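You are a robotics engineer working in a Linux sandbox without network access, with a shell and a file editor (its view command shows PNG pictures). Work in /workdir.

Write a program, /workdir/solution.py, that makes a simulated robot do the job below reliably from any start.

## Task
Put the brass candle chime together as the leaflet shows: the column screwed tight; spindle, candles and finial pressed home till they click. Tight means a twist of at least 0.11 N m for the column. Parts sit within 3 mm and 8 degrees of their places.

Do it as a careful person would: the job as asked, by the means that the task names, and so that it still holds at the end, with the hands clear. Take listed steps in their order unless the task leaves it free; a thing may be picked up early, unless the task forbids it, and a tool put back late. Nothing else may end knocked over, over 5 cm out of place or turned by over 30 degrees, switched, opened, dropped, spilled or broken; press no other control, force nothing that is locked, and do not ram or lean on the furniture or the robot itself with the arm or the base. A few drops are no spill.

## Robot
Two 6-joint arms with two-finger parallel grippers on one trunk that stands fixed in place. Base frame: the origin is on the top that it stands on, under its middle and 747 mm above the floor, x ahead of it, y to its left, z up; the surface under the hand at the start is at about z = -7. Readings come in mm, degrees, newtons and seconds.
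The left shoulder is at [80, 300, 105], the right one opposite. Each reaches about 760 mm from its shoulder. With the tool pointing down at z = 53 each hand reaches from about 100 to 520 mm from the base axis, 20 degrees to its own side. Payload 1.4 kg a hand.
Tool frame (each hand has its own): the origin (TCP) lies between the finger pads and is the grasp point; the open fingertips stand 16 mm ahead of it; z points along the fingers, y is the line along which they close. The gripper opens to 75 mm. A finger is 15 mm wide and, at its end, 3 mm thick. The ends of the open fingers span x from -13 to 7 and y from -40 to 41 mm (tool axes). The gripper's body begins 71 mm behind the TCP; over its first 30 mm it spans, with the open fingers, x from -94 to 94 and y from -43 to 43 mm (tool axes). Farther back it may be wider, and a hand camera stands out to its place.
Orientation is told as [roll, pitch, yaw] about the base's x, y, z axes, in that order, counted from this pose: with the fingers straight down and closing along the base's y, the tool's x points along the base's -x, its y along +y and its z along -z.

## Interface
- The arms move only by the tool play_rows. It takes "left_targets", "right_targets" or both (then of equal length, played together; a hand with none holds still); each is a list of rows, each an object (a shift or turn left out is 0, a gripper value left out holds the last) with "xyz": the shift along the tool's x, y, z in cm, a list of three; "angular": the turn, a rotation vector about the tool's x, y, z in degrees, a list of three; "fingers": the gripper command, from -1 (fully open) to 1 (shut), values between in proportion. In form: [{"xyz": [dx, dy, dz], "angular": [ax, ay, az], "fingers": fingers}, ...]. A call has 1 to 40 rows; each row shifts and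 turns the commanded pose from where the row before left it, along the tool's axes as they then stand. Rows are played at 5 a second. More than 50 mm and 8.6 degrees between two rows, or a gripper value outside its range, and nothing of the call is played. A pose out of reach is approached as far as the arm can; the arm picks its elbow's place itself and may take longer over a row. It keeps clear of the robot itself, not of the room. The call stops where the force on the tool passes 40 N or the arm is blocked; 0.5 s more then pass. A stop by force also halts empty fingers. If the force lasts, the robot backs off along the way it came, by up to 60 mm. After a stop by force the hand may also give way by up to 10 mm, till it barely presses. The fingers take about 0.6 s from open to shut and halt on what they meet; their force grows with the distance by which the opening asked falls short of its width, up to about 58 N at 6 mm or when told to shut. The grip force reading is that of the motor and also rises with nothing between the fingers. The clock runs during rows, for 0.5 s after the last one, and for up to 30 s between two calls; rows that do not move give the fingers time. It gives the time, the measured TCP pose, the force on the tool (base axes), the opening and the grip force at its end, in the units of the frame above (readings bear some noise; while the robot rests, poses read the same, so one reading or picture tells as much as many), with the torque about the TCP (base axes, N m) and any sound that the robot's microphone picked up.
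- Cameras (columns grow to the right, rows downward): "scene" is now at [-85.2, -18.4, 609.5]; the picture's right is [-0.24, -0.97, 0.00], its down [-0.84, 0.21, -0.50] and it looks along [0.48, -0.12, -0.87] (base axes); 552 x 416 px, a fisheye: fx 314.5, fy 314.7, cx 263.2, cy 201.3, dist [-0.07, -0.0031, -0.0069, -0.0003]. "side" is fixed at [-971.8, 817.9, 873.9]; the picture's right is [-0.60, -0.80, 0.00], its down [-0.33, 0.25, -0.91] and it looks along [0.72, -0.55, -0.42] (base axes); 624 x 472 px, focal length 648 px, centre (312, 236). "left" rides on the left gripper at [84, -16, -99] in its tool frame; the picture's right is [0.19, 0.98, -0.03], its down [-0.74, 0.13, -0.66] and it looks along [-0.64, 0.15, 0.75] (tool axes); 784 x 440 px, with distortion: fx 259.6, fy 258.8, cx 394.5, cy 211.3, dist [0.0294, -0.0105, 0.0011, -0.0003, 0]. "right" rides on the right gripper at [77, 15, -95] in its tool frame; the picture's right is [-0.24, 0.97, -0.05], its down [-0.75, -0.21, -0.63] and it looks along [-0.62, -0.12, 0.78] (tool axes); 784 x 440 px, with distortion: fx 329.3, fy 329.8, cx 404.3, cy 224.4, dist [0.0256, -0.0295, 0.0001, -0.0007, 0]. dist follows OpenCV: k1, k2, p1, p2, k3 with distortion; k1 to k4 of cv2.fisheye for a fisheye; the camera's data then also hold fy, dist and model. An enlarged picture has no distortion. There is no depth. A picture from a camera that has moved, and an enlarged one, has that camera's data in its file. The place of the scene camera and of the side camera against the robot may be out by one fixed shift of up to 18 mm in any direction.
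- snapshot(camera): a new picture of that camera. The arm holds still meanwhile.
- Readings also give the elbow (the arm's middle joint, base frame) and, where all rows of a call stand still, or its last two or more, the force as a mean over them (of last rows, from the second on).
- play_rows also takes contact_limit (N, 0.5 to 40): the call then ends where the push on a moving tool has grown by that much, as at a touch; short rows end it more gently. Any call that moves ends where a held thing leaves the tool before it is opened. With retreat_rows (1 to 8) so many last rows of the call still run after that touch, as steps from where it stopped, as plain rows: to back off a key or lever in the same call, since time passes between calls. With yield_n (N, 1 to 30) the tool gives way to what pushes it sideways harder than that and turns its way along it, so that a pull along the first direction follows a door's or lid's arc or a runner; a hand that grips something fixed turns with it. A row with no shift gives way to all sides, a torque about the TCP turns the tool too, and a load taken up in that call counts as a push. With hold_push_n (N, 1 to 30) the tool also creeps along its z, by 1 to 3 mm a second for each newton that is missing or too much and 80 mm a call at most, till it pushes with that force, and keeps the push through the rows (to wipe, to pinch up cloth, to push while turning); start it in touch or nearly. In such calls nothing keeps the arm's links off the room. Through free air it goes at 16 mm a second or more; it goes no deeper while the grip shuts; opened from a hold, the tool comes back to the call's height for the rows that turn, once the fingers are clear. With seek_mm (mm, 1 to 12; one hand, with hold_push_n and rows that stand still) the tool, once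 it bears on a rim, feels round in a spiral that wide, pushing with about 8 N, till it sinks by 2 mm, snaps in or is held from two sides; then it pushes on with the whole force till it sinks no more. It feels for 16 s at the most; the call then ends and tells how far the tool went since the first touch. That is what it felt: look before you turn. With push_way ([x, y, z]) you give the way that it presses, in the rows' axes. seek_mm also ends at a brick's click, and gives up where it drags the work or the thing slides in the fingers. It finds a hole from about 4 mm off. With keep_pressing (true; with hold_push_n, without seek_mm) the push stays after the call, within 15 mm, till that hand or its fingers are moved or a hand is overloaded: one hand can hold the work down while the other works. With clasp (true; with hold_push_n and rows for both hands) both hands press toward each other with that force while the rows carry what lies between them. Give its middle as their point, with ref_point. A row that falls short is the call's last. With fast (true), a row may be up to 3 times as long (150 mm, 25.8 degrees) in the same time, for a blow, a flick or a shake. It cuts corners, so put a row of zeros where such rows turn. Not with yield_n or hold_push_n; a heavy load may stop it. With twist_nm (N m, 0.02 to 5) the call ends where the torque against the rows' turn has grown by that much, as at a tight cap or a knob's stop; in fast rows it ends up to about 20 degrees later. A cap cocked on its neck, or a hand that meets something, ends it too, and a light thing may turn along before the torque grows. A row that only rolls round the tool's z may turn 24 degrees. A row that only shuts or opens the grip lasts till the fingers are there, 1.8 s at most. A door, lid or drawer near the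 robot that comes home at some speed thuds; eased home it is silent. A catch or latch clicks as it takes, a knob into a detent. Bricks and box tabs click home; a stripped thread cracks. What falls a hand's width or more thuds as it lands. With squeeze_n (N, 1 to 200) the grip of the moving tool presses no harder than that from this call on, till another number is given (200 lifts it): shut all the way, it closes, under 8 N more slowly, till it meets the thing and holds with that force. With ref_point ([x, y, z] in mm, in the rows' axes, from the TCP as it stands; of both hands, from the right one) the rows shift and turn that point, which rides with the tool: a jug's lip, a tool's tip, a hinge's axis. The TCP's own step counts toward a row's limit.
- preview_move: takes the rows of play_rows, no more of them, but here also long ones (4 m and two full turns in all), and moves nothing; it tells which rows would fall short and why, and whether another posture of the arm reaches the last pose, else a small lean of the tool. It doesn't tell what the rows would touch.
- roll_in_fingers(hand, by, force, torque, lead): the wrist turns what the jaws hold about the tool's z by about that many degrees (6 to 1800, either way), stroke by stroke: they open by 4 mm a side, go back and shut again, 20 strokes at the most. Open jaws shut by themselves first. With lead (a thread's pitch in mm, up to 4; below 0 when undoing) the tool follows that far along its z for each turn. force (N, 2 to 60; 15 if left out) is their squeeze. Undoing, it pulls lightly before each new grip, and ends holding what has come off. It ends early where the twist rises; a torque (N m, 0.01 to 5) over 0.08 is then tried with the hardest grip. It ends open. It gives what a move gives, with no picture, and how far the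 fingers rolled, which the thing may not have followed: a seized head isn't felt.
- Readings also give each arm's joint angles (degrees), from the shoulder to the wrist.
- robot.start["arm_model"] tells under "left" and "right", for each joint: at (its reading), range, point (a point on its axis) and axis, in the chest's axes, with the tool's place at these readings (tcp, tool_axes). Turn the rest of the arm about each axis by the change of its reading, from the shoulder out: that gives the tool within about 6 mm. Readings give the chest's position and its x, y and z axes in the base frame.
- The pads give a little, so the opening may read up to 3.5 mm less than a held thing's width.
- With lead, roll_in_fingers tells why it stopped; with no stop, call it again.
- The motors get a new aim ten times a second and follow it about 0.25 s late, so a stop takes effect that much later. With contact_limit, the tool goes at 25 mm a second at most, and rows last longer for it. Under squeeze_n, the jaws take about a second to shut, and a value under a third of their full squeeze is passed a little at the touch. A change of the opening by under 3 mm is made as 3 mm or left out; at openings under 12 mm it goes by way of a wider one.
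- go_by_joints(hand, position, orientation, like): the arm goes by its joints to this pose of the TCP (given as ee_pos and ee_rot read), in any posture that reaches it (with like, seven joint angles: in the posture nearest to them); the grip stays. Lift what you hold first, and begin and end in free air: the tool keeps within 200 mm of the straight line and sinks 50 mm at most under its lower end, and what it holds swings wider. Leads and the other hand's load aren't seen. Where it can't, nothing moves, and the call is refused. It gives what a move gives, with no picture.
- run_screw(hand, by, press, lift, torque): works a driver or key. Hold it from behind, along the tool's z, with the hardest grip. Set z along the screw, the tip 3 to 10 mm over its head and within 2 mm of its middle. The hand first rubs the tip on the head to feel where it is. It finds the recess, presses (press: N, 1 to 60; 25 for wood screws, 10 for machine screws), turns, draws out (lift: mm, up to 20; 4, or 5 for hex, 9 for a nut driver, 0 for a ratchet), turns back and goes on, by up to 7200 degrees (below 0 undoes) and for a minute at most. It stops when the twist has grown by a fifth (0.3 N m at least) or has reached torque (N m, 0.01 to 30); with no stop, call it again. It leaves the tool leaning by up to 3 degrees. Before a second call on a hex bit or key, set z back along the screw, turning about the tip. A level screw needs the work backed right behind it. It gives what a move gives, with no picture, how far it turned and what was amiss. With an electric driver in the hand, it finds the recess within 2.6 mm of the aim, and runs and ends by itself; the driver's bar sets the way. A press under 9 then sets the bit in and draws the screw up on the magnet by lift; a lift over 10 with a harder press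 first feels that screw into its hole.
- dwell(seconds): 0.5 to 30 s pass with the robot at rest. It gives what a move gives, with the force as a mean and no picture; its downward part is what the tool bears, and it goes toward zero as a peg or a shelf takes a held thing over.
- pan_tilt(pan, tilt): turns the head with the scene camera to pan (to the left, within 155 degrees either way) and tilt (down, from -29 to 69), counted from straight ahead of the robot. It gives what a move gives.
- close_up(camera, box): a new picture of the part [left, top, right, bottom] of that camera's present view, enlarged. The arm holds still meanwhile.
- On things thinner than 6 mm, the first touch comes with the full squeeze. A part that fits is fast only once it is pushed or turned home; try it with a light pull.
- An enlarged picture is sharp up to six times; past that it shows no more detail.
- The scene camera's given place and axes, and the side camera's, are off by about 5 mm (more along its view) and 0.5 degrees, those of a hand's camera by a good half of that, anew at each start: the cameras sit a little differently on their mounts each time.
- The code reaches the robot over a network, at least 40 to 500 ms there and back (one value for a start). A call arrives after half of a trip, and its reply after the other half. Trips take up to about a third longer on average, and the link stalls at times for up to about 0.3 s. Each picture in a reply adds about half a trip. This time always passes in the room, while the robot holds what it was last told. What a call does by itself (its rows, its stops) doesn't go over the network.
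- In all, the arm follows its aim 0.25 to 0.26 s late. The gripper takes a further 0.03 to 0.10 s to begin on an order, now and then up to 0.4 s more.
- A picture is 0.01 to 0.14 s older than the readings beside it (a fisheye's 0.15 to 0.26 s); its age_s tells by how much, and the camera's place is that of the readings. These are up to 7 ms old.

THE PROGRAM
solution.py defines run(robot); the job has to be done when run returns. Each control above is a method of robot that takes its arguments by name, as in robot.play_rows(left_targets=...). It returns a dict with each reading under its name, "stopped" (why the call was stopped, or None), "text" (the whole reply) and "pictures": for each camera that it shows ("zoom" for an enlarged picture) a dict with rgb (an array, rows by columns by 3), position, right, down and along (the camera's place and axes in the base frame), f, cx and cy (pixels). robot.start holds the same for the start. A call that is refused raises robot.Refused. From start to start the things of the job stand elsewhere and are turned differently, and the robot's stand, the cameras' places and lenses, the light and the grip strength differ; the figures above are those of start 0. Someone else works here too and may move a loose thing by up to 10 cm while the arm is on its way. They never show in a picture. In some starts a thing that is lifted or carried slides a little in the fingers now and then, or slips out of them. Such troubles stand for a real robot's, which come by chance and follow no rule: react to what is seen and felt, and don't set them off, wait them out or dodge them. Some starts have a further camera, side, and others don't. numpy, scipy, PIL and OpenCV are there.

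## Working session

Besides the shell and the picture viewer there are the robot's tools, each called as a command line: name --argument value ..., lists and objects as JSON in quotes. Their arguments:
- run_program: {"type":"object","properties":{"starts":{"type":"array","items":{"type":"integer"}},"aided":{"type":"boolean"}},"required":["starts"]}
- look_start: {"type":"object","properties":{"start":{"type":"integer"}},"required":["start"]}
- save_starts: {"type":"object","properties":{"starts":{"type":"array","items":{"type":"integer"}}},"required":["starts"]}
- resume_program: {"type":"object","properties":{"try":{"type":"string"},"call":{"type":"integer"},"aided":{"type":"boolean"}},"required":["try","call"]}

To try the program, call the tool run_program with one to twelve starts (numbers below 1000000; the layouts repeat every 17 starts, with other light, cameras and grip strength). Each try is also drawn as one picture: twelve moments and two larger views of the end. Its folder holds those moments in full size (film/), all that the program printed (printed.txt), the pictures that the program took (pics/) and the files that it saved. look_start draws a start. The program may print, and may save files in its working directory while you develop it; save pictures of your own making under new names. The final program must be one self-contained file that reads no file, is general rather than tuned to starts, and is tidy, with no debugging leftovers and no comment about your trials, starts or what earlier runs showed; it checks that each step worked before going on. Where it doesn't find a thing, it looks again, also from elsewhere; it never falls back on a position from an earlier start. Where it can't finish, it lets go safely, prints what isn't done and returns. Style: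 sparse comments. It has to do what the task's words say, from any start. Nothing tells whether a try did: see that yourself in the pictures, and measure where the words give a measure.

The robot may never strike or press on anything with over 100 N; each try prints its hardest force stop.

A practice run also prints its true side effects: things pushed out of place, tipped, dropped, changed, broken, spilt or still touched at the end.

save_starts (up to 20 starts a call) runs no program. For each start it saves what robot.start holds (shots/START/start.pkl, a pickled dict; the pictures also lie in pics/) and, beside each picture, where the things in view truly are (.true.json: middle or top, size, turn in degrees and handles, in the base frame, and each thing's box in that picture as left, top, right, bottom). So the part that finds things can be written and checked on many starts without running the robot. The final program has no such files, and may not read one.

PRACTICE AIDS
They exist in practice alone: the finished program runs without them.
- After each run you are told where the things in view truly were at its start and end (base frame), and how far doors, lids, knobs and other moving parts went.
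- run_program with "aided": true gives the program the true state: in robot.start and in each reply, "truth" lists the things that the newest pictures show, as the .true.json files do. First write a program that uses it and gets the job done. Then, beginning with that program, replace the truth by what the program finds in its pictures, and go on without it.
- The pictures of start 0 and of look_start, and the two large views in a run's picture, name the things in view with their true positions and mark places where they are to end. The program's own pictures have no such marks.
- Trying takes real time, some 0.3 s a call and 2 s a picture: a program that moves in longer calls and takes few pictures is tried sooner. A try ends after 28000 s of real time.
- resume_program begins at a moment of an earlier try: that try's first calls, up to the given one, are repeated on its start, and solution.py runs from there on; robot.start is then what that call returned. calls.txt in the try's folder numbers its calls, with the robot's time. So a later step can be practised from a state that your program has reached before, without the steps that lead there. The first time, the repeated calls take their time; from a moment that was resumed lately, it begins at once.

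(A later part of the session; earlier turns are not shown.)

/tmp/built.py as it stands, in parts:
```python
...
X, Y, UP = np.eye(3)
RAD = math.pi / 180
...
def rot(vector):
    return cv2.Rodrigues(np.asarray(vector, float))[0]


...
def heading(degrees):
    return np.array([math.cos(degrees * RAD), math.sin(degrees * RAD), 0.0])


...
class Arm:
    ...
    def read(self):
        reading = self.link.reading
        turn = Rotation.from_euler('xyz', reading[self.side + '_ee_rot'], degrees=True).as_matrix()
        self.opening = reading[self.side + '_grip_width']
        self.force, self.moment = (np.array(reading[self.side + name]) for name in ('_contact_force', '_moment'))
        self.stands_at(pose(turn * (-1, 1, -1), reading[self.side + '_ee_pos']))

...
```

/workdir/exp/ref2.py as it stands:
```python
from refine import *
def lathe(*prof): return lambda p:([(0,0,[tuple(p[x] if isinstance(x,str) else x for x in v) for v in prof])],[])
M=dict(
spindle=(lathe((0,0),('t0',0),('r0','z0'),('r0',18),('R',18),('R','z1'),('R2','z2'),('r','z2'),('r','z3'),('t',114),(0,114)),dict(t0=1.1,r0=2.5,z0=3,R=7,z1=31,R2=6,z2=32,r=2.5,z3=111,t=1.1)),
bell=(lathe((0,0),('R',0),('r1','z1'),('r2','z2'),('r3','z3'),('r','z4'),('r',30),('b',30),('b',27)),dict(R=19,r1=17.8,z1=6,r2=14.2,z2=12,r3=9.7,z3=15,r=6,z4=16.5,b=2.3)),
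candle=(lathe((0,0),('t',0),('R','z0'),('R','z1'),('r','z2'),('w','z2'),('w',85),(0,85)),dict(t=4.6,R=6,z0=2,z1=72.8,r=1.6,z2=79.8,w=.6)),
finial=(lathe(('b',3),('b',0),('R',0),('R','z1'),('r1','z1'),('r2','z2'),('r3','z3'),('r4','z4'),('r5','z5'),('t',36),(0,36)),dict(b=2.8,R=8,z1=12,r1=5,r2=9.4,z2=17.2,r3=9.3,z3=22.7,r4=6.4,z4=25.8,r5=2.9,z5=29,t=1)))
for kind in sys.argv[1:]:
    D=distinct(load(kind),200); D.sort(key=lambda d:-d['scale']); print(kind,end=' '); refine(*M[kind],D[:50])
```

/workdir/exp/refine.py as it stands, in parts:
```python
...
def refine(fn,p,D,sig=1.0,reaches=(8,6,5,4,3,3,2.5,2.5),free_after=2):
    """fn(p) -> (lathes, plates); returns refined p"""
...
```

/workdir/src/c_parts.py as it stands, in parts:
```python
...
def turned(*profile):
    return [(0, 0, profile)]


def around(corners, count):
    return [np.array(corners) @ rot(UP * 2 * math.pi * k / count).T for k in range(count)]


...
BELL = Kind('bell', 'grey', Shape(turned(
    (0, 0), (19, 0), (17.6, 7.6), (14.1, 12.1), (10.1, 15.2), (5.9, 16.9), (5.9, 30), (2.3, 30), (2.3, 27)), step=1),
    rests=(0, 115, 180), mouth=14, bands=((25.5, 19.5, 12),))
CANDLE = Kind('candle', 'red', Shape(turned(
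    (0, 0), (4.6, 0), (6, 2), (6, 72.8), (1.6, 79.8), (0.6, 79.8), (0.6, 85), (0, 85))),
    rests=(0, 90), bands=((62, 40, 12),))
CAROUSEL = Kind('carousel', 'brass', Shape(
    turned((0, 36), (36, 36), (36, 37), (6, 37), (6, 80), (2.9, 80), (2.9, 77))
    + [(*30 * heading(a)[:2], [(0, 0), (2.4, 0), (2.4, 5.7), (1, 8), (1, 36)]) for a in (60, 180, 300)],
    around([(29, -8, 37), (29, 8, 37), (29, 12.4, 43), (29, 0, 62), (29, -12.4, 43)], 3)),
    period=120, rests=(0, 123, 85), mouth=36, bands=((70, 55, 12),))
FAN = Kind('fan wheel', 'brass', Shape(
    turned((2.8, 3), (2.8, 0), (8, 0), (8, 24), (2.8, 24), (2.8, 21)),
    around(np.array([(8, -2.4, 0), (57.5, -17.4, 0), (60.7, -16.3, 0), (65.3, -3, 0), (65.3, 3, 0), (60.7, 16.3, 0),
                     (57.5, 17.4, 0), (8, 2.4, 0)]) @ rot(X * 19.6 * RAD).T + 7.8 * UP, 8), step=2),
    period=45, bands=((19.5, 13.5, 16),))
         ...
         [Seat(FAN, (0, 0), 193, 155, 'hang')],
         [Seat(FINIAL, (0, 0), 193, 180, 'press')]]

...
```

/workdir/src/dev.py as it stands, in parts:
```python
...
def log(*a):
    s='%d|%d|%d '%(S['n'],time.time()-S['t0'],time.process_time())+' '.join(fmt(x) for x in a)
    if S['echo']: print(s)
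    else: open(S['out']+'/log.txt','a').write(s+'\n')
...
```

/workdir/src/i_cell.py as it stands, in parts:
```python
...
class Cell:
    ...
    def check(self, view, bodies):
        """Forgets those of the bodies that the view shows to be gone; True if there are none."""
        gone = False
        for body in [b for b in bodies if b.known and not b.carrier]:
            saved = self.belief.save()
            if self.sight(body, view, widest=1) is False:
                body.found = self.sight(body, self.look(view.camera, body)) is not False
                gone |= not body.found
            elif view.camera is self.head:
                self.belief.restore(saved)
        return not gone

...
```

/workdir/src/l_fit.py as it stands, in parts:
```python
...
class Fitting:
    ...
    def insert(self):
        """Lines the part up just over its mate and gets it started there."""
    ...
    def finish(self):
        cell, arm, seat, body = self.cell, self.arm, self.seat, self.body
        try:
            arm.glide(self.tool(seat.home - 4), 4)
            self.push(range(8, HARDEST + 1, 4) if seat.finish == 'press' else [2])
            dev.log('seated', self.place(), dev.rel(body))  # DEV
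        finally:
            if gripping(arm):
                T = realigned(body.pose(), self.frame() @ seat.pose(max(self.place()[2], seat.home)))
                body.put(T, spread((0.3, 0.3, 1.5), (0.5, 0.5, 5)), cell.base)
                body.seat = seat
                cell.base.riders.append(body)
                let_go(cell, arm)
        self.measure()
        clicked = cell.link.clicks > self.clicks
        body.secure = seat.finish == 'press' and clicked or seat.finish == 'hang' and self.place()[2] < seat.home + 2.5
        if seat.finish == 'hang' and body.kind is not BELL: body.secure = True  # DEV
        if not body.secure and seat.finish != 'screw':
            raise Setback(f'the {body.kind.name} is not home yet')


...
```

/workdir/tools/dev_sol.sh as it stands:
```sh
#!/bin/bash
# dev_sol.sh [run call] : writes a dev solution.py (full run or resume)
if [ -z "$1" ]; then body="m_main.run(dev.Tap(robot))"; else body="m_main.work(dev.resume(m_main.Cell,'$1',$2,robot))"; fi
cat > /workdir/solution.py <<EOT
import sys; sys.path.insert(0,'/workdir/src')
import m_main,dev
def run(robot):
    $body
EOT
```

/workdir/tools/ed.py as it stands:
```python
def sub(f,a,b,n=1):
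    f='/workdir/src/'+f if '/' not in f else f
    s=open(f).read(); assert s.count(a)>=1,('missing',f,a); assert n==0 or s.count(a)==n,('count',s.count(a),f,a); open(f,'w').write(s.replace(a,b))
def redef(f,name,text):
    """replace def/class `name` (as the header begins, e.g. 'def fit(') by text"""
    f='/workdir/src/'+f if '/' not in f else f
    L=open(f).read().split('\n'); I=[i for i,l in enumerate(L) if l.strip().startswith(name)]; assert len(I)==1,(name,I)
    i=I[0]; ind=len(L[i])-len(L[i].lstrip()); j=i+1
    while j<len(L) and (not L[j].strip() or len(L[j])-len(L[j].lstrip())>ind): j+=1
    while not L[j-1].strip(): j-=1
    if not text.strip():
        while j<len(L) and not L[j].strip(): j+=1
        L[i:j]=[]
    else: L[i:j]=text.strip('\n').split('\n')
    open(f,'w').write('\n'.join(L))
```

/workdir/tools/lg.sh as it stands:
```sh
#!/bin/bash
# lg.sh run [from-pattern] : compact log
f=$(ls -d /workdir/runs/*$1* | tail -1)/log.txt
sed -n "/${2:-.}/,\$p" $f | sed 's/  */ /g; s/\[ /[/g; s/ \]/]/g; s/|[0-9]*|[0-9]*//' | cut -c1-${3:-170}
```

View /workdir/v/a.png

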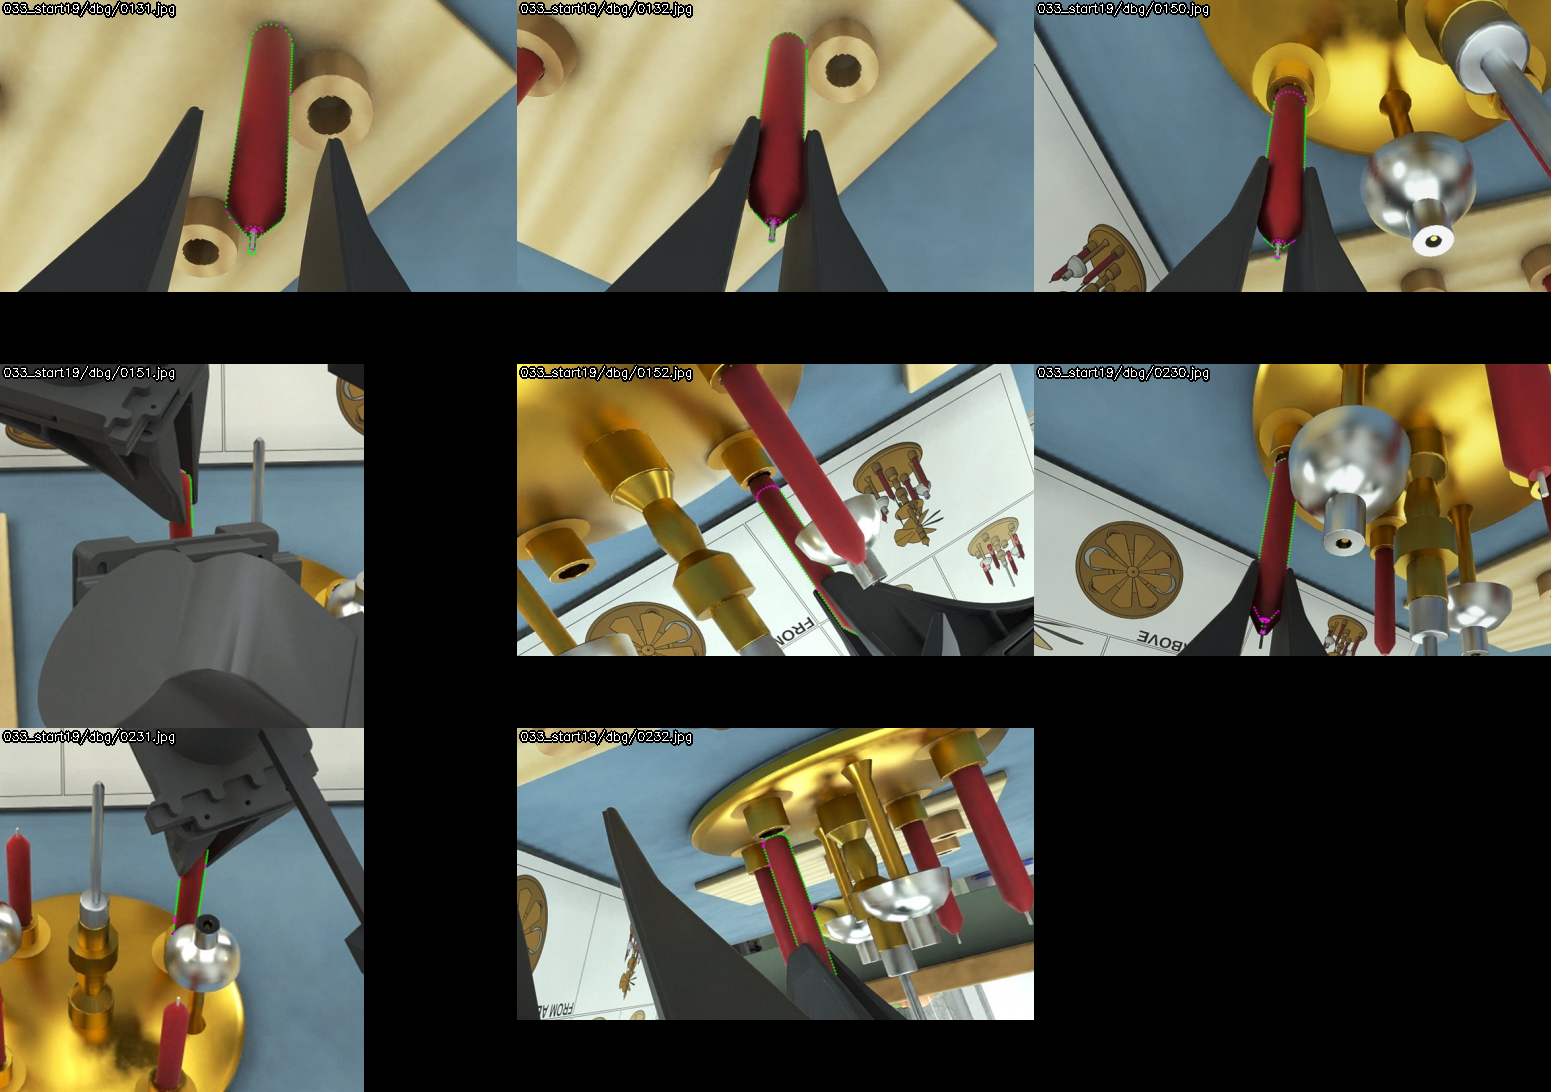

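```bash
cd /workdir/exp && python3 - <<'E'
import re
s=open('ref2.py').read()
s=s.replace("('r','z2'),('w','z2'),('w',85),(0,85)),dict(t=4.6,R=6,z0=2,z1=72.8,r=1.6,z2=79.8,w=.6))","('r',85),('w',85),('w','z2'),(0,'z2')),dict(t=4.6,R=6,z0=2,z1=77.7,r=1.6,z2=90.3,w=.6))")
s=s.replace("for kind in sys.argv[1:]:","""def car(p):
    g=lambda *k:tuple(p[x] if isinstance(x,str) else x for x in k)
    L=[(0,0,[g(0,'z0'),g('R','z0'),g('R','z1'),g('r','z1'),g('r',80),g('b',80),g('b',77)])]+[(*p['P']*heading(a)[:2],[(0,0),g('k',0),g('k','kz'),g('w','wz'),g('w','z0')]) for a in (60,180,300)]
    return L,around([(p['B'],-p['y0'],37),(p['B'],p['y0'],37),(p['B'],p['y1'],p['h1']),(p['B'],p['y2'],p['h2']),(p['B'],-p['y1'],p['h1'])],3)
M['carousel']=car,dict(z0=36,z1=37,R=36,r=6,b=2.9,P=30,k=2.4,kz=5.7,w=1,wz=8,B=29,y0=8,y1=12.4,h1=43,y2=0,h2=62)
def fan(p):
    o=[(8,p['w0']),(p['x1'],p['w1']),(p['x2'],p['w2']),(p['x3'],p['w3'])]; o=[(x,-w,0) for x,w in o]+[(x,w,0) for x,w in o[::-1]]
    return [(0,0,[(p['b'],3),(p['b'],0),(p['r'],0),(p['r'],24),(p['b'],24),(p['b'],21)])],around(np.array(o)@rot(X*p['a']*RAD).T+p['z']*UP,8)
M['fanwheel']=fan,dict(w0=2.4,x1=57.5,w1=17.4,x2=60.7,w2=16.3,x3=65.3,w3=3,b=2.8,r=8,a=19.6,z=7.8)
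for kind in sys.argv[1:]:""").replace("refine(*M[kind],D[:50])","refine(*M[kind],D[:50],reaches=(25,18,12)*(kind=='candle')+(8,6,5,4,3,3,2.5,2.5),free_after=3)")
open('ref2.py','w').write(s)
E
python3 ref2.py candle carousel fanwheel finial
```

```text
candle 36 views rms 0.44 support 0.833 t=5.08(0.23) R=5.89(0.02) z0=2.78(0.57) z1=77.81(0.19) r=1.94(0.07) z2=90.78(0.16) w=0.58(0.04)
carousel 12 views rms 0.57 support 0.777 z0=36.55(0.20) z1=37.03(0.17) R=35.90(0.11) r=5.94(0.04) b=3.15(0.08) P=30.07(0.09) k=2.37(0.10) kz=5.95(0.46) w=0.95(0.06) wz=7.92(0.67) B=29.20(0.09) y0=8.56(0.36) y1=12.25(0.17) h1=41.62(0.28) y2=-0.81(0.17) h2=61.31(0.27)
fanwheel 7 views rms 0.45 support 0.852 w0=2.61(0.08) x1=56.73(0.43) w1=17.18(0.13) x2=60.90(0.29) w2=15.92(0.33) x3=65.79(0.29) w3=2.01(0.43) b=2.63(0.21) r=7.96(0.09) a=19.81(0.20) z=7.46(0.11)
finial 4 views rms 0.70 support 0.633 b=2.80(1.00) R=8.03(0.08) z1=11.95(0.14) r1=5.14(0.24) r2=9.46(0.16) z2=16.97(0.35) r3=9.45(0.16) z3=22.33(0.36) r4=6.42(0.68) z4=25.77(0.70) r5=3.04(0.27) z5=28.89(0.47) t=0.93(0.17)
```

```bash
cd /workdir && python3 - <<'E'
import sys; sys.path.insert(0,'tools')
from ed import *
sub('c_parts.py',"(0, 0), (4.6, 0), (6, 2), (6, 72.8), (1.6, 79.8), (0.6, 79.8), (0.6, 85), (0, 85))),","(0, 0), (4.9, 0), (5.9, 2.6), (5.9, 77.8), (1.95, 85), (0.6, 85), (0.6, 90.8), (0, 90.8))),")
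sub('c_parts.py',"bands=((62, 40, 12),)","bands=((65, 42, 12),)")
sub('c_parts.py',"turned((0, 36), (36, 36), (36, 37), (6, 37), (6, 80), (2.9, 80), (2.9, 77))","turned((0, 36.2), (36, 36.2), (36, 37), (6, 37), (6, 80), (3.1, 80), (3.1, 77))")
sub('c_parts.py',"[(29, -8, 37), (29, 8, 37), (29, 12.4, 43), (29, 0, 62), (29, -12.4, 43)]","[(29.2, y, z) for y, z in ((-8.5, 37), (8.5, 37), (12.3, 41.6), (-0.8, 61.3), (-12.3, 41.6))]")
sub('c_parts.py',"""[(8, -2.4, 0), (57.5, -17.4, 0), (60.7, -16.3, 0), (65.3, -3, 0), (65.3, 3, 0), (60.7, 16.3, 0),
                     (57.5, 17.4, 0), (8, 2.4, 0)]) @ rot(X * 19.6 * RAD).T + 7.8 * UP""","""[(8, -2.6, 0), (56.7, -17.2, 0), (60.9, -15.9, 0), (65.7, -2, 0), (65.7, 2, 0), (60.9, 15.9, 0),
                     (56.7, 17.2, 0), (8, 2.6, 0)]) @ rot(X * 19.8 * RAD).T + 7.5 * UP""")
sub('i_cell.py',"for body in [b for b in bodies if b.known and not b.carrier]:","for body in [b for b in bodies if view and b.known and not b.carrier]:")
sub('l_fit.py',"        if seat.finish == 'hang' and body.kind is not BELL: body.secure = True  # DEV\n","        if body.kind is FAN: body.secure = True  # DEV\n")
E
cat > tools/st.sh <<'E'
#!/bin/bash
# st.sh RUN : one line of events per try
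for d in /workdir/runs/$1*; do echo -n "$(basename $d): "; grep "PLAN\|SETBACK\|RELOC\|thud\|REFUSED" $d/log.txt | sed 's/|[0-9]*|[0-9]*//' | awk '{ if ($2=="PLAN") { sub(/fan wheel/,"fan"); printf "%s:%s(%.0f %s%s) ", $1,substr($3,1,3),$4,substr($5,1,1),$6 } else if ($2=="SETBACK") { $2=""; gsub(/ the /," "); printf "[%s] ", substr($0,1,60) } else if ($2=="RELOCATE") printf "%s:RELOC-%s ",$1,$3; else printf "%s:THUD ",$1 }'; tail -1 $d/log.txt | cut -d' ' -f1; done
E
chmod +x tools/st.sh; tools/st.sh 033; python3 tools/build.py; tools/dev_sol.sh; rm -rf runs/032_start19/dbg runs/032_start19/pics; rm v/sights/candle_*; free -m | head -2
```

```text
033_start19: 306:bel(3 l-24) 360:bel(2 l-24) 405:can(2 l0) 449:can(2 l0) 501:can(2 l12) 550:can(4 l24) 598:car(2 r-36) 641:fan(1 r36) 660|1372|25
2067 lines
               total        used        free      shared  buff/cache   available
Mem:            3984         347        3515          13         355        3637
```

run_program --starts '[18,21,25,30,33]' --aided true

```text
start 18: the program ran to its end; ended at 666 s after 400 calls; force stops 0; side effects: none; picture: runs/034_start18/film.png
truly, at the start (base frame, mm): chime base middle [361.0, -18.0, 46.0], turned -86.0 degrees; boat carousel middle [267.0, -390.0, 41.0], turned -135.0 degrees; fan wheel middle [432.0, -341.0, 16.0], turned 146.0 degrees; bell middle [426.0, 124.0, 11.0], turned -119.0 degrees; bell middle [201.0, 75.0, 11.0], turned -108.0 degrees; column middle [398.0, -125.0, 8.0], turned 120.0 degrees; spindle middle [445.0, -197.0, 61.0], turned -78.0 degrees; finial middle [216.0, -188.0, 5.0], turned -85.0 degrees; chime candle middle [195.0, 251.0, 46.0], turned 95.0 degrees; chime candle middle [288.0, 236.0, 46.0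], turned 76.0 degrees; chime candle middle [212.0, 151.0, 46.0], turned 57.0 degrees; chime candle middle [282.0, 146.0, 46.0], turned 57.0 degrees; brass parts board middle [388.0, -291.0, 8.0], turned -78.0 degrees; candle board middle [285.0, 191.0, 8.0], turned -94.0 degrees; leaflet middle [593.0, 34.0, 128.0], turned -78.0 degrees; baking tray middle [469.0, 427.0, -190.0], turned -99.0 degrees
truly, at the end (base frame, mm): chime base middle [360.0, -18.0, 46.0], turned -87.0 degrees; boat carousel middle [267.0, -390.0, 41.0], turned -135.0 degrees; fan wheel middle [432.0, -341.0, 16.0], turned 146.0 degrees; bell middle [357.0, 35.0, 82.0], turned -130.0 degrees; bell middle [201.0, 75.0, 11.0], turned -108.0 degrees; column middle [360.0, -18.0, 50.0], turned -56.0 degrees; spindle middle [360.0, -18.0, 132.0], turned -57.0 degrees; finial middle [216.0, -188.0, 5.0], turned -85.0 degrees; chime candle middle [195.0, 251.0, 46.0], turned 95.0 degrees; chime candle middle [288.0, 236.0, 46.0], turned 76.0 degrees; chime candle middle [212.0, 151.0, 46.0], turned 57.0 degrees; chime candle middle [282.0, 146.0, 46.0], turned 57.0 degrees; yellow napkin middle [187.0, 595.0, 11.0], its own corners [[64.0, 616.0, 0.0], [117.0, 538.0, -4.0], [261.0, 511.0, -2.0], [207.0, 658.0, 0.0]], 33% lying open; orange t-shirt middle [353.0, -713.0, 31.0], its own corners (two of the hem, then the upper outer ends) [[310.0, -727.0, -2.0], [351.0, -726.0, -3.0], [413.0, -774.0, -3.0], [312.0, -617.0, -3.0]], the middle of its top edge [402.0, -688.0, 2.0], 20% lying open
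truly, parts that move: white cake box left front ear turns from 90 (shut) to 0 (open) degrees: -0 at the start, -0 to -0 on the way, -0 at the end; white cake box left back ear turns from 90 (shut) to 0 (open) degrees: 0 at the start, 0 to 0 on the way, 0 at the end; white cake box left side turns from 90 (shut) to 0 (open) degrees: 0 at the start, 0 to 0 on the way, 0 at the end
Setback: the bell cannot be taken up as it lies
Setback: the bell cannot be taken up as it lies
Setback: the bell cannot be taken up as it lies
Setback: the bell cannot be taken up as it lies
Setback: the bell cannot be taken up as it lies
Setback: the bell cannot be taken up as it lies
Setback: the bell cannot be taken up as it lies
Setback: the bell cannot be taken up as it lies
Not fitted: bell, candle, candle, candle, candle, carousel, fan wheel, finial

start 21: the program ran to its end; ended at 1228 s after 772 calls; force stops 0; side effects: none; picture: runs/034_start21/film.png
truly, at the start (base frame, mm): chime base middle [274.0, -140.0, 46.0], turned -100.0 degrees; boat carousel middle [73.0, -450.0, 36.0], turned -76.0 degrees; fan wheel middle [276.0, -460.0, 16.0], turned -170.0 degrees; bell middle [272.0, 176.0, 11.0], turned -17.0 degrees; bell middle [384.0, -16.0, 19.0], turned 172.0 degrees; column middle [263.0, -310.0, 16.0], turned 8.0 degrees; spindle middle [355.0, -344.0, 61.0], turned -109.0 degrees; finial middle [179.0, -339.0, 14.0], turned 67.0 degrees; chime candle middle [286.0, 103.0, 47.0], turned -40.0 degrees; chime candle middle [365.0, 65.0, 47.0], turned -87.0 degrees; chime candle middle [267.0, -11.0, 47.0], turned -73.0 degrees; chime candle middle [331.0, -1.0, 47.0], turned -67.0 degrees; leaflet middle [555.0, -246.0, 129.0], turned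 -103.0 degrees; yellow napkin middle [449.0, 455.0, 12.0], its own corners [[348.0, 528.0, 0.0], [361.0, 435.0, -3.0], [478.0, 347.0, -1.0], [494.0, 502.0, 1.0]], 33% lying open; brass parts board middle [258.0, -395.0, 8.0], turned -109.0 degrees; candle board middle [342.0, 42.0, 8.0], turned -104.0 degrees
truly, at the end (base frame, mm): chime base middle [274.0, -139.0, 46.0], turned -100.0 degrees; boat carousel middle [274.0, -139.0, 112.0], turned -35.0 degrees; fan wheel middle [274.0, -139.0, 164.0], turned -68.0 degrees; bell middle [283.0, -86.0, 82.0], turned -83.0 degrees; bell middle [265.0, -192.0, 82.0], turned -174.0 degrees; column middle [274.0, -139.0, 51.0], turned 134.0 degrees; spindle middle [274.0, -139.0, 133.0], turned -74.0 degrees; finial middle [179.0, -339.0, 14.0], turned 67.0 degrees; chime candle middle [325.0, -103.0, 51.0], turned -125.0 degrees; chime candle middle [238.0, -88.0, 51.0], turned 9.0 degrees; chime candle middle [310.0, -190.0, 51.0], turned 29.0 degrees; chime candle middle [223.0, -175.0, 51.0], turned -87.0 degrees; orange t-shirt middle [18.0, -791.0, 31.0], its own corners (two of the hem, then the upper outer ends) [[-28.0, -785.0, -1.0], [10.0, -801.0, -3.0], [44.0, -872.0, -3.0], [23.0, -687.0, -3.0]], the middle of its top edge [73.0, -790.0, 3.0], 20% lying open; brass parts board middle [258.0, -395.0, 8.0], turned -109.0 degrees; yellow napkin middle [449.0, 455.0, 12.0], its own corners [[348.0, 528.0, 0.0], [361.0, 435.0, -3.0], [478.0, 347.0, -1.0], [494.0, 502.0, 1.0]], 33% lying open
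Setback: the right arm was stopped in row 5 (right hand): the held thing left the tool; the commanded pose is now the measured one
Setback: the bell cannot be put down there
Setback: the finial cannot be taken up as it lies
Setback: the finial cannot be taken up as it lies
Setback: the finial cannot be taken up as it lies
Setback: the finial cannot be taken up as it lies
Setback: the finial cannot be taken up as it lies
Setback: the finial cannot be taken up as it lies
Setback: the finial cannot be taken up as it lies
Setback: the finial cannot be taken up as it lies
Not fitted: finial

start 25: the program ran to its end; ended at 1365 s after 764 calls; force stops 0; side effects: none; picture: runs/034_start25/film.png
truly, at the start (base frame, mm): chime base middle [312.0, -86.0, 47.0], turned -9.0 degrees; boat carousel middle [250.0, -390.0, 45.0], turned 146.0 degrees; fan wheel middle [406.0, -424.0, 17.0], turned 121.0 degrees; bell middle [461.0, 162.0, 20.0], turned -170.0 degrees; bell middle [405.0, 50.0, 20.0], turned -104.0 degrees; column middle [302.0, -238.0, 13.0], turned -139.0 degrees; spindle middle [399.0, -289.0, 62.0], turned -85.0 degrees; finial middle [255.0, -285.0, 15.0], turned -120.0 degrees; chime candle middle [317.0, 184.0, 48.0], turned -156.0 degrees; chime candle middle [352.0, 189.0, 48.0], turned -49.0 degrees; chime candle middle [273.0, 102.0, 48.0], turned -13.0 degrees; chime candle middle [342.0, 86.0, 48.0], turned -76.0 degrees; brass parts board middle [333.0, -374.0, 9.0], turned -84.0 degrees; candle board middle [352.0, 130.0, 9.0], turned -103.0 degrees; leaflet middle [601.0, -135.0, 130.0], turned -91.0 degrees; yellow napkin middle [347.0, 528.0, 13.0], its own corners [[232.0, 576.0, 1.0], [266.0, 488.0,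 -2.0], [401.0, 431.0, 0.0], [380.0, 585.0, 1.0]], 33% lying open
truly, at the end (base frame, mm): chime base middle [311.0, -87.0, 47.0], turned -11.0 degrees; boat carousel middle [310.0, -87.0, 112.0], turned 111.0 degrees; fan wheel middle [310.0, -87.0, 164.0], turned -140.0 degrees; bell middle [364.0, -97.0, 83.0], turned -147.0 degrees; bell middle [257.0, -77.0, 83.0], turned -139.0 degrees; column middle [311.0, -87.0, 52.0], turned -114.0 degrees; spindle middle [311.0, -87.0, 133.0], turned -39.0 degrees; finial middle [311.0, -87.0, 197.0], turned -116.0 degrees; chime candle middle [276.0, -35.0, 52.0], turned 50.0 degrees; chime candle middle [259.0, -122.0, 52.0], turned -172.0 degrees; chime candle middle [346.0, -138.0, 52.0], turned -44.0 degrees; chime candle middle [362.0, -52.0, 52.0], turned -54.0 degrees; candle board middle [352.0, 130.0, 9.0], turned -104.0 degrees; leaflet middle [601.0, -135.0, 130.0], turned -91.0 degrees; brass parts board middle [333.0, -374.0, 9.0], turned -84.0 degrees
Setback: the bell is not where it was

start 30: the program ran to its end; ended at 1337 s after 754 calls; force stops 0; side effects: none; picture: runs/034_start30/film.png
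truly, at the start (base frame, mm): chime base middle [365.0, -6.0, 46.0], turned -30.0 degrees; boat carousel middle [238.0, -296.0, 44.0], turned 51.0 degrees; fan wheel middle [359.0, -323.0, 16.0], turned -30.0 degrees; bell middle [191.0, 245.0, 11.0], turned 80.0 degrees; bell middle [463.0, 133.0, 19.0], turned -131.0 degrees; column middle [143.0, -151.0, 8.0], turned 6.0 degrees; spindle middle [413.0, -196.0, 61.0], turned -92.0 degrees; finial middle [326.0, -420.0, 6.0], turned -103.0 degrees; chime candle middle [339.0, 277.0, 46.0], turned -128.0 degrees; chime candle middle [417.0, 256.0, 46.0], turned 29.0 degrees; chime candle middle [322.0, 168.0, 46.0], turned -174.0 degrees; chime candle middle [388.0, 147.0, 46.0], turned 23.0 degrees; brass parts board middle [335.0, -273.0, 8.0], turned -92.0 degrees; candle board middle [402.0, 190.0, 8.0], turned -108.0 degrees; yellow napkin middle [459.0, 615.0, 11.0], its own corners [[353.0, 680.0, 0.0], [373.0, 588.0, -4.0], [497.0, 510.0, -1.0], [500.0, 666.0, 0.0]], 33% lying open; leaflet middle [617.0, -22.0, 128.0], turned -97.0 degrees
truly, at the end (base frame, mm): chime base middle [365.0, -6.0, 46.0], turned -30.0 degrees; boat carousel middle [365.0, -7.0, 111.0], turned 156.0 degrees; fan wheel middle [365.0, -6.0, 163.0], turned -38.0 degrees; bell middle [318.0, 21.0, 82.0], turned -118.0 degrees; bell middle [412.0, -34.0, 82.0], turned 70.0 degrees; column middle [365.0, -6.0, 50.0], turned 179.0 degrees; spindle middle [365.0, -6.0, 132.0], turned 144.0 degrees; finial middle [365.0, -6.0, 195.0], turned -101.0 degrees; chime candle middle [349.0, 54.0, 50.0], turned -109.0 degrees; chime candle middle [305.0, -22.0, 50.0], turned 132.0 degrees; chime candle middle [381.0, -66.0, 50.0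], turned 107.0 degrees; chime candle middle [425.0, 10.0, 50.0], turned -58.0 degrees; candle board middle [402.0, 190.0, 8.0], turned -108.0 degrees; leaflet middle [617.0, -22.0, 128.0], turned -97.0 degrees; brass parts board middle [335.0, -273.0, 8.0], turned -92.0 degrees

start 33: the program ran to its end; ended at 1389 s after 762 calls; force stops 0; side effects: none; picture: runs/034_start33/film.png
truly, at the start (base frame, mm): chime base middle [351.0, -75.0, 44.0], turned -160.0 degrees; boat carousel middle [210.0, -314.0, 42.0], turned 15.0 degrees; fan wheel middle [324.0, -432.0, 14.0], turned -38.0 degrees; bell middle [387.0, 155.0, 17.0], turned -117.0 degrees; bell middle [418.0, 68.0, 9.0], turned 153.0 degrees; column middle [136.0, -168.0, 6.0], turned -99.0 degrees; spindle middle [371.0, -294.0, 59.0], turned 23.0 degrees; finial middle [274.0, -201.0, 3.0], turned -138.0 degrees; chime candle middle [213.0, 207.0, 45.0], turned -75.0 degrees; chime candle middle [283.0, 206.0, 45.0], turned 86.0 degrees; chime candle middle [206.0, 138.0, 45.0], turned -97.0 degrees; chime candle middle [293.0, 100.0, 45.0], turned 96.0 degrees; brass parts board middle [291.0, -366.0, 6.0], turned -94.0 degrees; candle board middle [282.0, 161.0, 6.0], turned -91.0 degrees; yellow napkin middle [360.0, 556.0, 10.0], its own corners [[248.0, 610.0, -2.0], [277.0, 520.0, -5.0], [408.0, 455.0, -3.0], [396.0, 611.0, -2.0]], 33% lying open; leaflet middle [570.0, -52.0, 127.0], turned -98.0 degrees
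truly, at the end (base frame, mm): chime base middle [303.0, -28.0, 44.0], turned -163.0 degrees; boat carousel middle [303.0, -28.0, 109.0], turned 12.0 degrees; fan wheel middle [303.0, -28.0, 161.0], turned 56.0 degrees; bell middle [355.0, -12.0, 80.0], turned -136.0 degrees; bell middle [252.0, -44.0, 80.0], turned -156.0 degrees; column middle [303.0, -28.0, 49.0], turned 54.0 degrees; spindle middle [303.0, -28.0, 130.0], turned 95.0 degrees; finial middle [303.0, -28.0, 194.0], turned -174.0 degrees; chime candle middle [274.0, -84.0, 49.0], turned 74.0 degrees; chime candle middle [358.0, -57.0, 49.0], turned -73.0 degrees; chime candle middle [332.0, 27.0, 49.0], turned 63.0 degrees; chime candle middle [248.0, 0.0, 49.0], turned 87.0 degrees; candle board middle [282.0, 161.0, 6.0], turned -91.0 degrees; leaflet middle [570.0, -52.0, 127.0], turned -98.0 degrees; brass parts board middle [291.0, -366.0, 6.0], turned -94.0 degrees
```

```bash
cd /workdir; tools/st.sh 034; for s in 25 30 33; do tools/lg.sh 034_start$s "PLAN fan" 120 | grep "pushed\|seated\|>>\|lowered"; tools/lg.sh 034_start$s "PLAN fan" 120 | grep measured | tail -1; done; python3 -c "
import cv2
im=cv2.imread('runs/034_start30/film.png'); cv2.imwrite('v/a.png',im[600:])"
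```

```text
034_start18: 58:RELOC-column 89:col(5 l-46) 277:spi(4 r-24) 328:bel(2 l36) [372  bell cannot be taken up as it lies] [376  bell cannot be taken up as it lies] [380  bell cannot be taken up as it lies] [384  bell cannot be taken up as it lies] [388  bell cannot be taken up as it lies] [392  bell cannot be taken up as it lies] [396  bell cannot be taken up as it lies] [400  bell cannot be taken up as it lies] 400|910|51
034_start21: 69:col(6 r62) 245:spi(3 r-24) 297:bel(2 l36) 343:bel(2 r-12) [370  right arm was stopped in row 5 (right hand): held thing] 377:RELOC-bell [390  bell cannot be put down there] 432:can(3 l-12) 485:can(1 r0) 546:can(3 l24) 593:can(2 r-12) 658:car(4 r24) 701:fan(1 r24) [744  finial cannot be taken up as it lies] [748  finial cannot be taken up as it lies] [752  finial cannot be taken up as it lies] [756  finial cannot be taken up as it lies] [760  finial cannot be taken up as it lies] [764  finial cannot be taken up as it lies] [768  finial cannot be taken up as it lies] [772  finial cannot be taken up as it lies] 772|1869|90
034_start25: 62:col(7 r-54) 278:spi(3 r-24) 331:bel(2 r36) 377:bel(4 l-36) [381  bell is not where it was] 387:bel(4 r36) 436:can(2 l-12) 490:can(3 l24) 536:can(3 l24) 581:can(3 r-12) 629:car(1 r24) 678:fan(1 r24) 722:fin(8 r-36) 764|1929|66
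034_start30: 59:col(11 l-54) 254:spi(4 r-24) 304:bel(1 l-12) 349:bel(6 l-24) 408:can(2 l0) 452:can(2 l0) 505:can(3 l24) 563:can(4 l24) 622:car(4 r36) 664:fan(2 r36) 707:fin(12 r82) 754|1922|60
034_start33: 67:col(4 l-46) 256:spi(4 r-24) 302:bel(2 l36) 352:bel(2 l-12) 408:can(1 l0) 457:can(2 l12) 507:can(3 l-12) 570:can(4 l24) 624:car(5 r24) 674:fan(2 r36) 726:fin(10 r72) 762|2001|63
707 lowered 0 [0.48 -0.33 183.68] [0.5 0.9 -0.4] true r1 h183 y-140 t0
709 pushed 2 [0.5 -0.23 154.9] [1.3 0.3 2.1] true r0 h155 y-140 t0
710 seated [0.91 -0.23 155.17] true r1 h155 y-140 t0
753 lowered 0 [0.23 0.05 182.59] [0.6 -0.3 0.3] true r1 h183 y-116 t0
755 pushed 8 [-1.35 -0.19 180.44] [-0.3 -0.4 8.7] true r0 h183 y-116 t0
756 pushed 12 [-2.24 -0.85 179.52] [0.1 0.4 12.1] true r0 h182 y-116 t0
757 >> play_rows None [heard: snap]
757 pushed 16 [-3.01 0.08 177.74] [-0.5 0.6 14.7] true r0 h182 y-116 t0
758 seated [-0.64 -0.22 181.54] true r0 h182 y-116 t0
764 measured 3 [0.04 -0.01 181.37] true r0 h182 y-116 t0
692 lowered 0 [-0.46 0.12 182.3] [0.5 0.6 -0.2] true r0 h181 y-38 t1
694 pushed 2 [0.4 -0.11 154.87] [-0.1 -0.5 1.3] true r1 h155 y-38 t0
695 seated [0.28 -0. 155.39] true r1 h155 y-38 t0
743 lowered 0 [-0.14 -0.15 185.63] [0.2 0.1 0.3] true r0 h186 y-100 t0
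745 pushed 8 [-0.13 0.94 179.76] [0.3 -0.5 8.1] true r1 h182 y-101 t0
746 pushed 12 [0.37 1.01 177.31] [-0.3 0. 11.4] true r1 h182 y-101 t1
747 >> play_rows None [heard: snap]
747 pushed 16 [0.5 0.8 171.73] [-0.7 -0.7 15.6] true r0 h181 y-101 t0
748 seated [-0.28 -0.43 181.57] true r0 h181 y-101 t0
754 measured 3 [-0.17 0.18 181.01] true r0 h181 y-101 t0
711 lowered 0 [0.03 0.11 180.38] [1. 0.7 -0.6] true r0 h180 y56 t1
713 pushed 2 [-0.31 -0.36 154.99] [0.4 0.1 2.2] true r0 h155 y56 t0
714 seated [-0.02 0.02 155.1] true r0 h155 y56 t0
752 lowered 0 [0.62 0.47 186.12] [-0.3 -0.1 -0.2] true r0 h187 y-174 t1
754 pushed 8 [0.49 0.34 181.19] [-0.4 -1.1 7.7] true r0 h182 y-174 t1
755 pushed 12 [-0.66 0.16 180.05] [-1.3 -0.1 11.6] true r0 h182 y-174 t1
756 >> play_rows None [heard: snap]
756 pushed 16 [-1.08 0.27 175.69] [0.2 0.9 17.] true r1 h181 y-174 t1
757 seated [0.08 0.24 180.88] true r1 h181 y-174 t0
762 measured 2 [0.12 0.07 181.04] true r0 h182 y-174 t0
```

View /workdir/v/a.png

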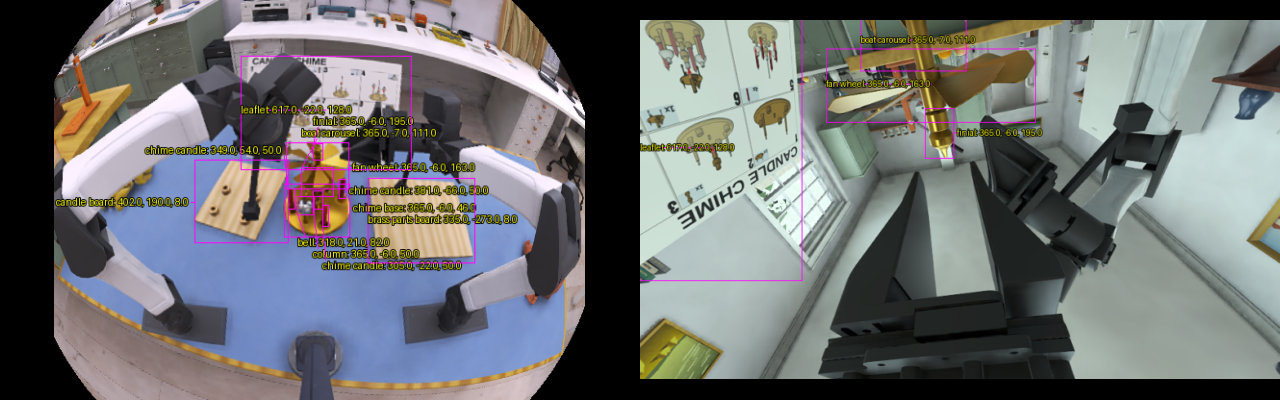

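```bash
cd /workdir && python3 - <<'E'
import sys; sys.path.insert(0,'tools')
from ed import *
sub('l_fit.py',"        if body.kind is FAN: body.secure = True  # DEV\n","")
sub('c_parts.py',"193, 180, 'press'","193, 181.3, 'press'")
E
cat exp/t_plan.py; tools/lg.sh 034_start18 . 140 | grep "bell" | grep "identify\|candidate" | head; tools/lg.sh 034_start18 . 140 | tail -12;  tools/lg.sh 034_start21 . 140 | awk '$1>=352 && $1<=432' | grep -v "settle\|sight" | head -40
```

```text
import sys; sys.path[:0]=['/workdir/src','/workdir/tools']
from j_plan import *; import rec,pickle,glob,time
dev.S['out']='/tmp'
def world(run):
    R=rec.Replay(run); c=Cell(R); c.rise(); W=pickle.load(open(run+'/world.pkl','rb')); c.belief.restore(W['saved']); c.clutter=W['clutter']
    for b,f in zip(c.bodies,W['found']): b.found=f
    return c
def fix(c,b,seat): b.put(c.base.pose()@seat.pose(),spread(.1,.1),c.base); b.seat=seat; c.base.riders.append(b)
if __name__=='__main__':
  for run in sys.argv[1:]:
    c=world(run); out=[]
    for step in STEPS:
        seats=list(step)
        while seats:
            t0=time.process_time(); B=[b for b in c.all(seats[0].kind) if not b.fitted]
            (cost,g,k),b=min([(to_seat(c,b,b.pose(),seats),b) for b in B],key=lambda e:e[0][0]); s=b.kind.name[:4]+' '
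            if not g:
                cost,g,goal=to_spot(c,b,seats)
                if g: s+='%s%d(%.0f)>%s%s '%(g.arm.side[0],g.slant,cost,'stand' if goal[2,2]>.9 else 'LAY',goal[:2,3].astype(int)); cost,g,k=to_seat(c,b,goal,seats)
            s+='%s%d(%.1f)'%(g.arm.side[0],g.slant,cost) if g else 'NONE'; out.append(s+' %.0fs'%(time.process_time()-t0))
            fix(c,b,seats.pop(k or 0))
    print(run[-2:],len(c.clutter),'; '.join(out))
17 candidate bell 0.72 [426.59 130.31 13.29]
18 identify #13 s/bell:0.67(201,1.00) 0.63 0.60 1.00 off [1.7 7.4 0.3] tilt 3/0
18 candidate bell 0.72 [198.61 79.25 21.32]
19 identify #14 s/bell:0.58(201,1.00) 0.66 0.65 1.00 off [2.1 5.7 -0.1] tilt 2/0
19 identify #15 s/bell:0.70(134,1.00) 0.46 0.71 1.00 off [2.8 7.2 -5.7] tilt 136/0
380 CHECKPOINT next bell
380 SETBACK the bell cannot be taken up as it lies
384 CHECKPOINT next bell
384 SETBACK the bell cannot be taken up as it lies
388 CHECKPOINT next bell
388 SETBACK the bell cannot be taken up as it lies
392 CHECKPOINT next bell
392 SETBACK the bell cannot be taken up as it lies
396 CHECKPOINT next bell
396 SETBACK the bell cannot be taken up as it lies
400 CHECKPOINT next bell
400 SETBACK the bell cannot be taken up as it lies
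355 grasp miss [0.84 0.71 -3.11]
359 grasp miss [0.16 0.16 -1.69]
363 grasp miss [0.27 0.38 -0.76]
364 closed 10.10 12 [0. -0.5 0.1]
366 in hand [-0.47 0.17 -0.75 -0.41 0.08 -0.19] 9.90
370 >> play_rows stopped in row 5 (right hand): the held thing left the tool; the commanded pose is now the measured one [stopped in row 5 (
370 SETBACK the right arm was stopped in row 5 (right hand): the held thing left the tool; the commanded pose is now the measured one
376 candidate bell 0.56 [313.49 -238.31 4.16]
377 identify #270 s/bell:0.78(183,0.89) 0.51 0.51 0.89 off [-2.8 1.9 4.3] tilt 116/116
377 CHECKPOINT next bell
377 RELOCATE bell right -82 [213.77 233.06 14.88] [-0.25 -0.87 -0.42]
387 grasp miss [0.25 -0.29 -0.71]
388 closed 10.10 12 [-0.4 0. 2.1]
390 in hand [-3.19 -0.28 2.01 0.07 0.95 0.78] 10.10
390 SETBACK the bell cannot be put down there
395 CHECKPOINT next bell
408 measured 3 [0.01 0.57 103.33] true r54 h103 y-174 t1
414 measured 3 [-0.21 -0.35 91.7] true r54 h92 y-174 t1
415 lowered 0 [-0.93 -0.47 83.09] [-1.4 -1.1 2.4] true r54 h83 y-172 t2
416 lowered 1.50 [-0.38 -0.91 75.96] [-3.7 -0.6 -0.5] true r54 h76 y-173 t1
418 pushed 2 [-0.54 -0.9 70.69] [0.2 1. 1.3] true r54 h71 y-173 t0
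419 seated [-0.19 -0.27 72.1] true r54 h72 y-173 t1
421 opened [0.01 -0.18 -1.03] [0. 0.3 -0.6]
425 measured 3 [-0.13 -0.06 71.44] true r54 h71 y-174 t0
432 CHECKPOINT next candle
432 PLAN candle 3.07 left -12 12 [44.10 44.10] off [0.6 0.6 1.9] tilt 0/0
```

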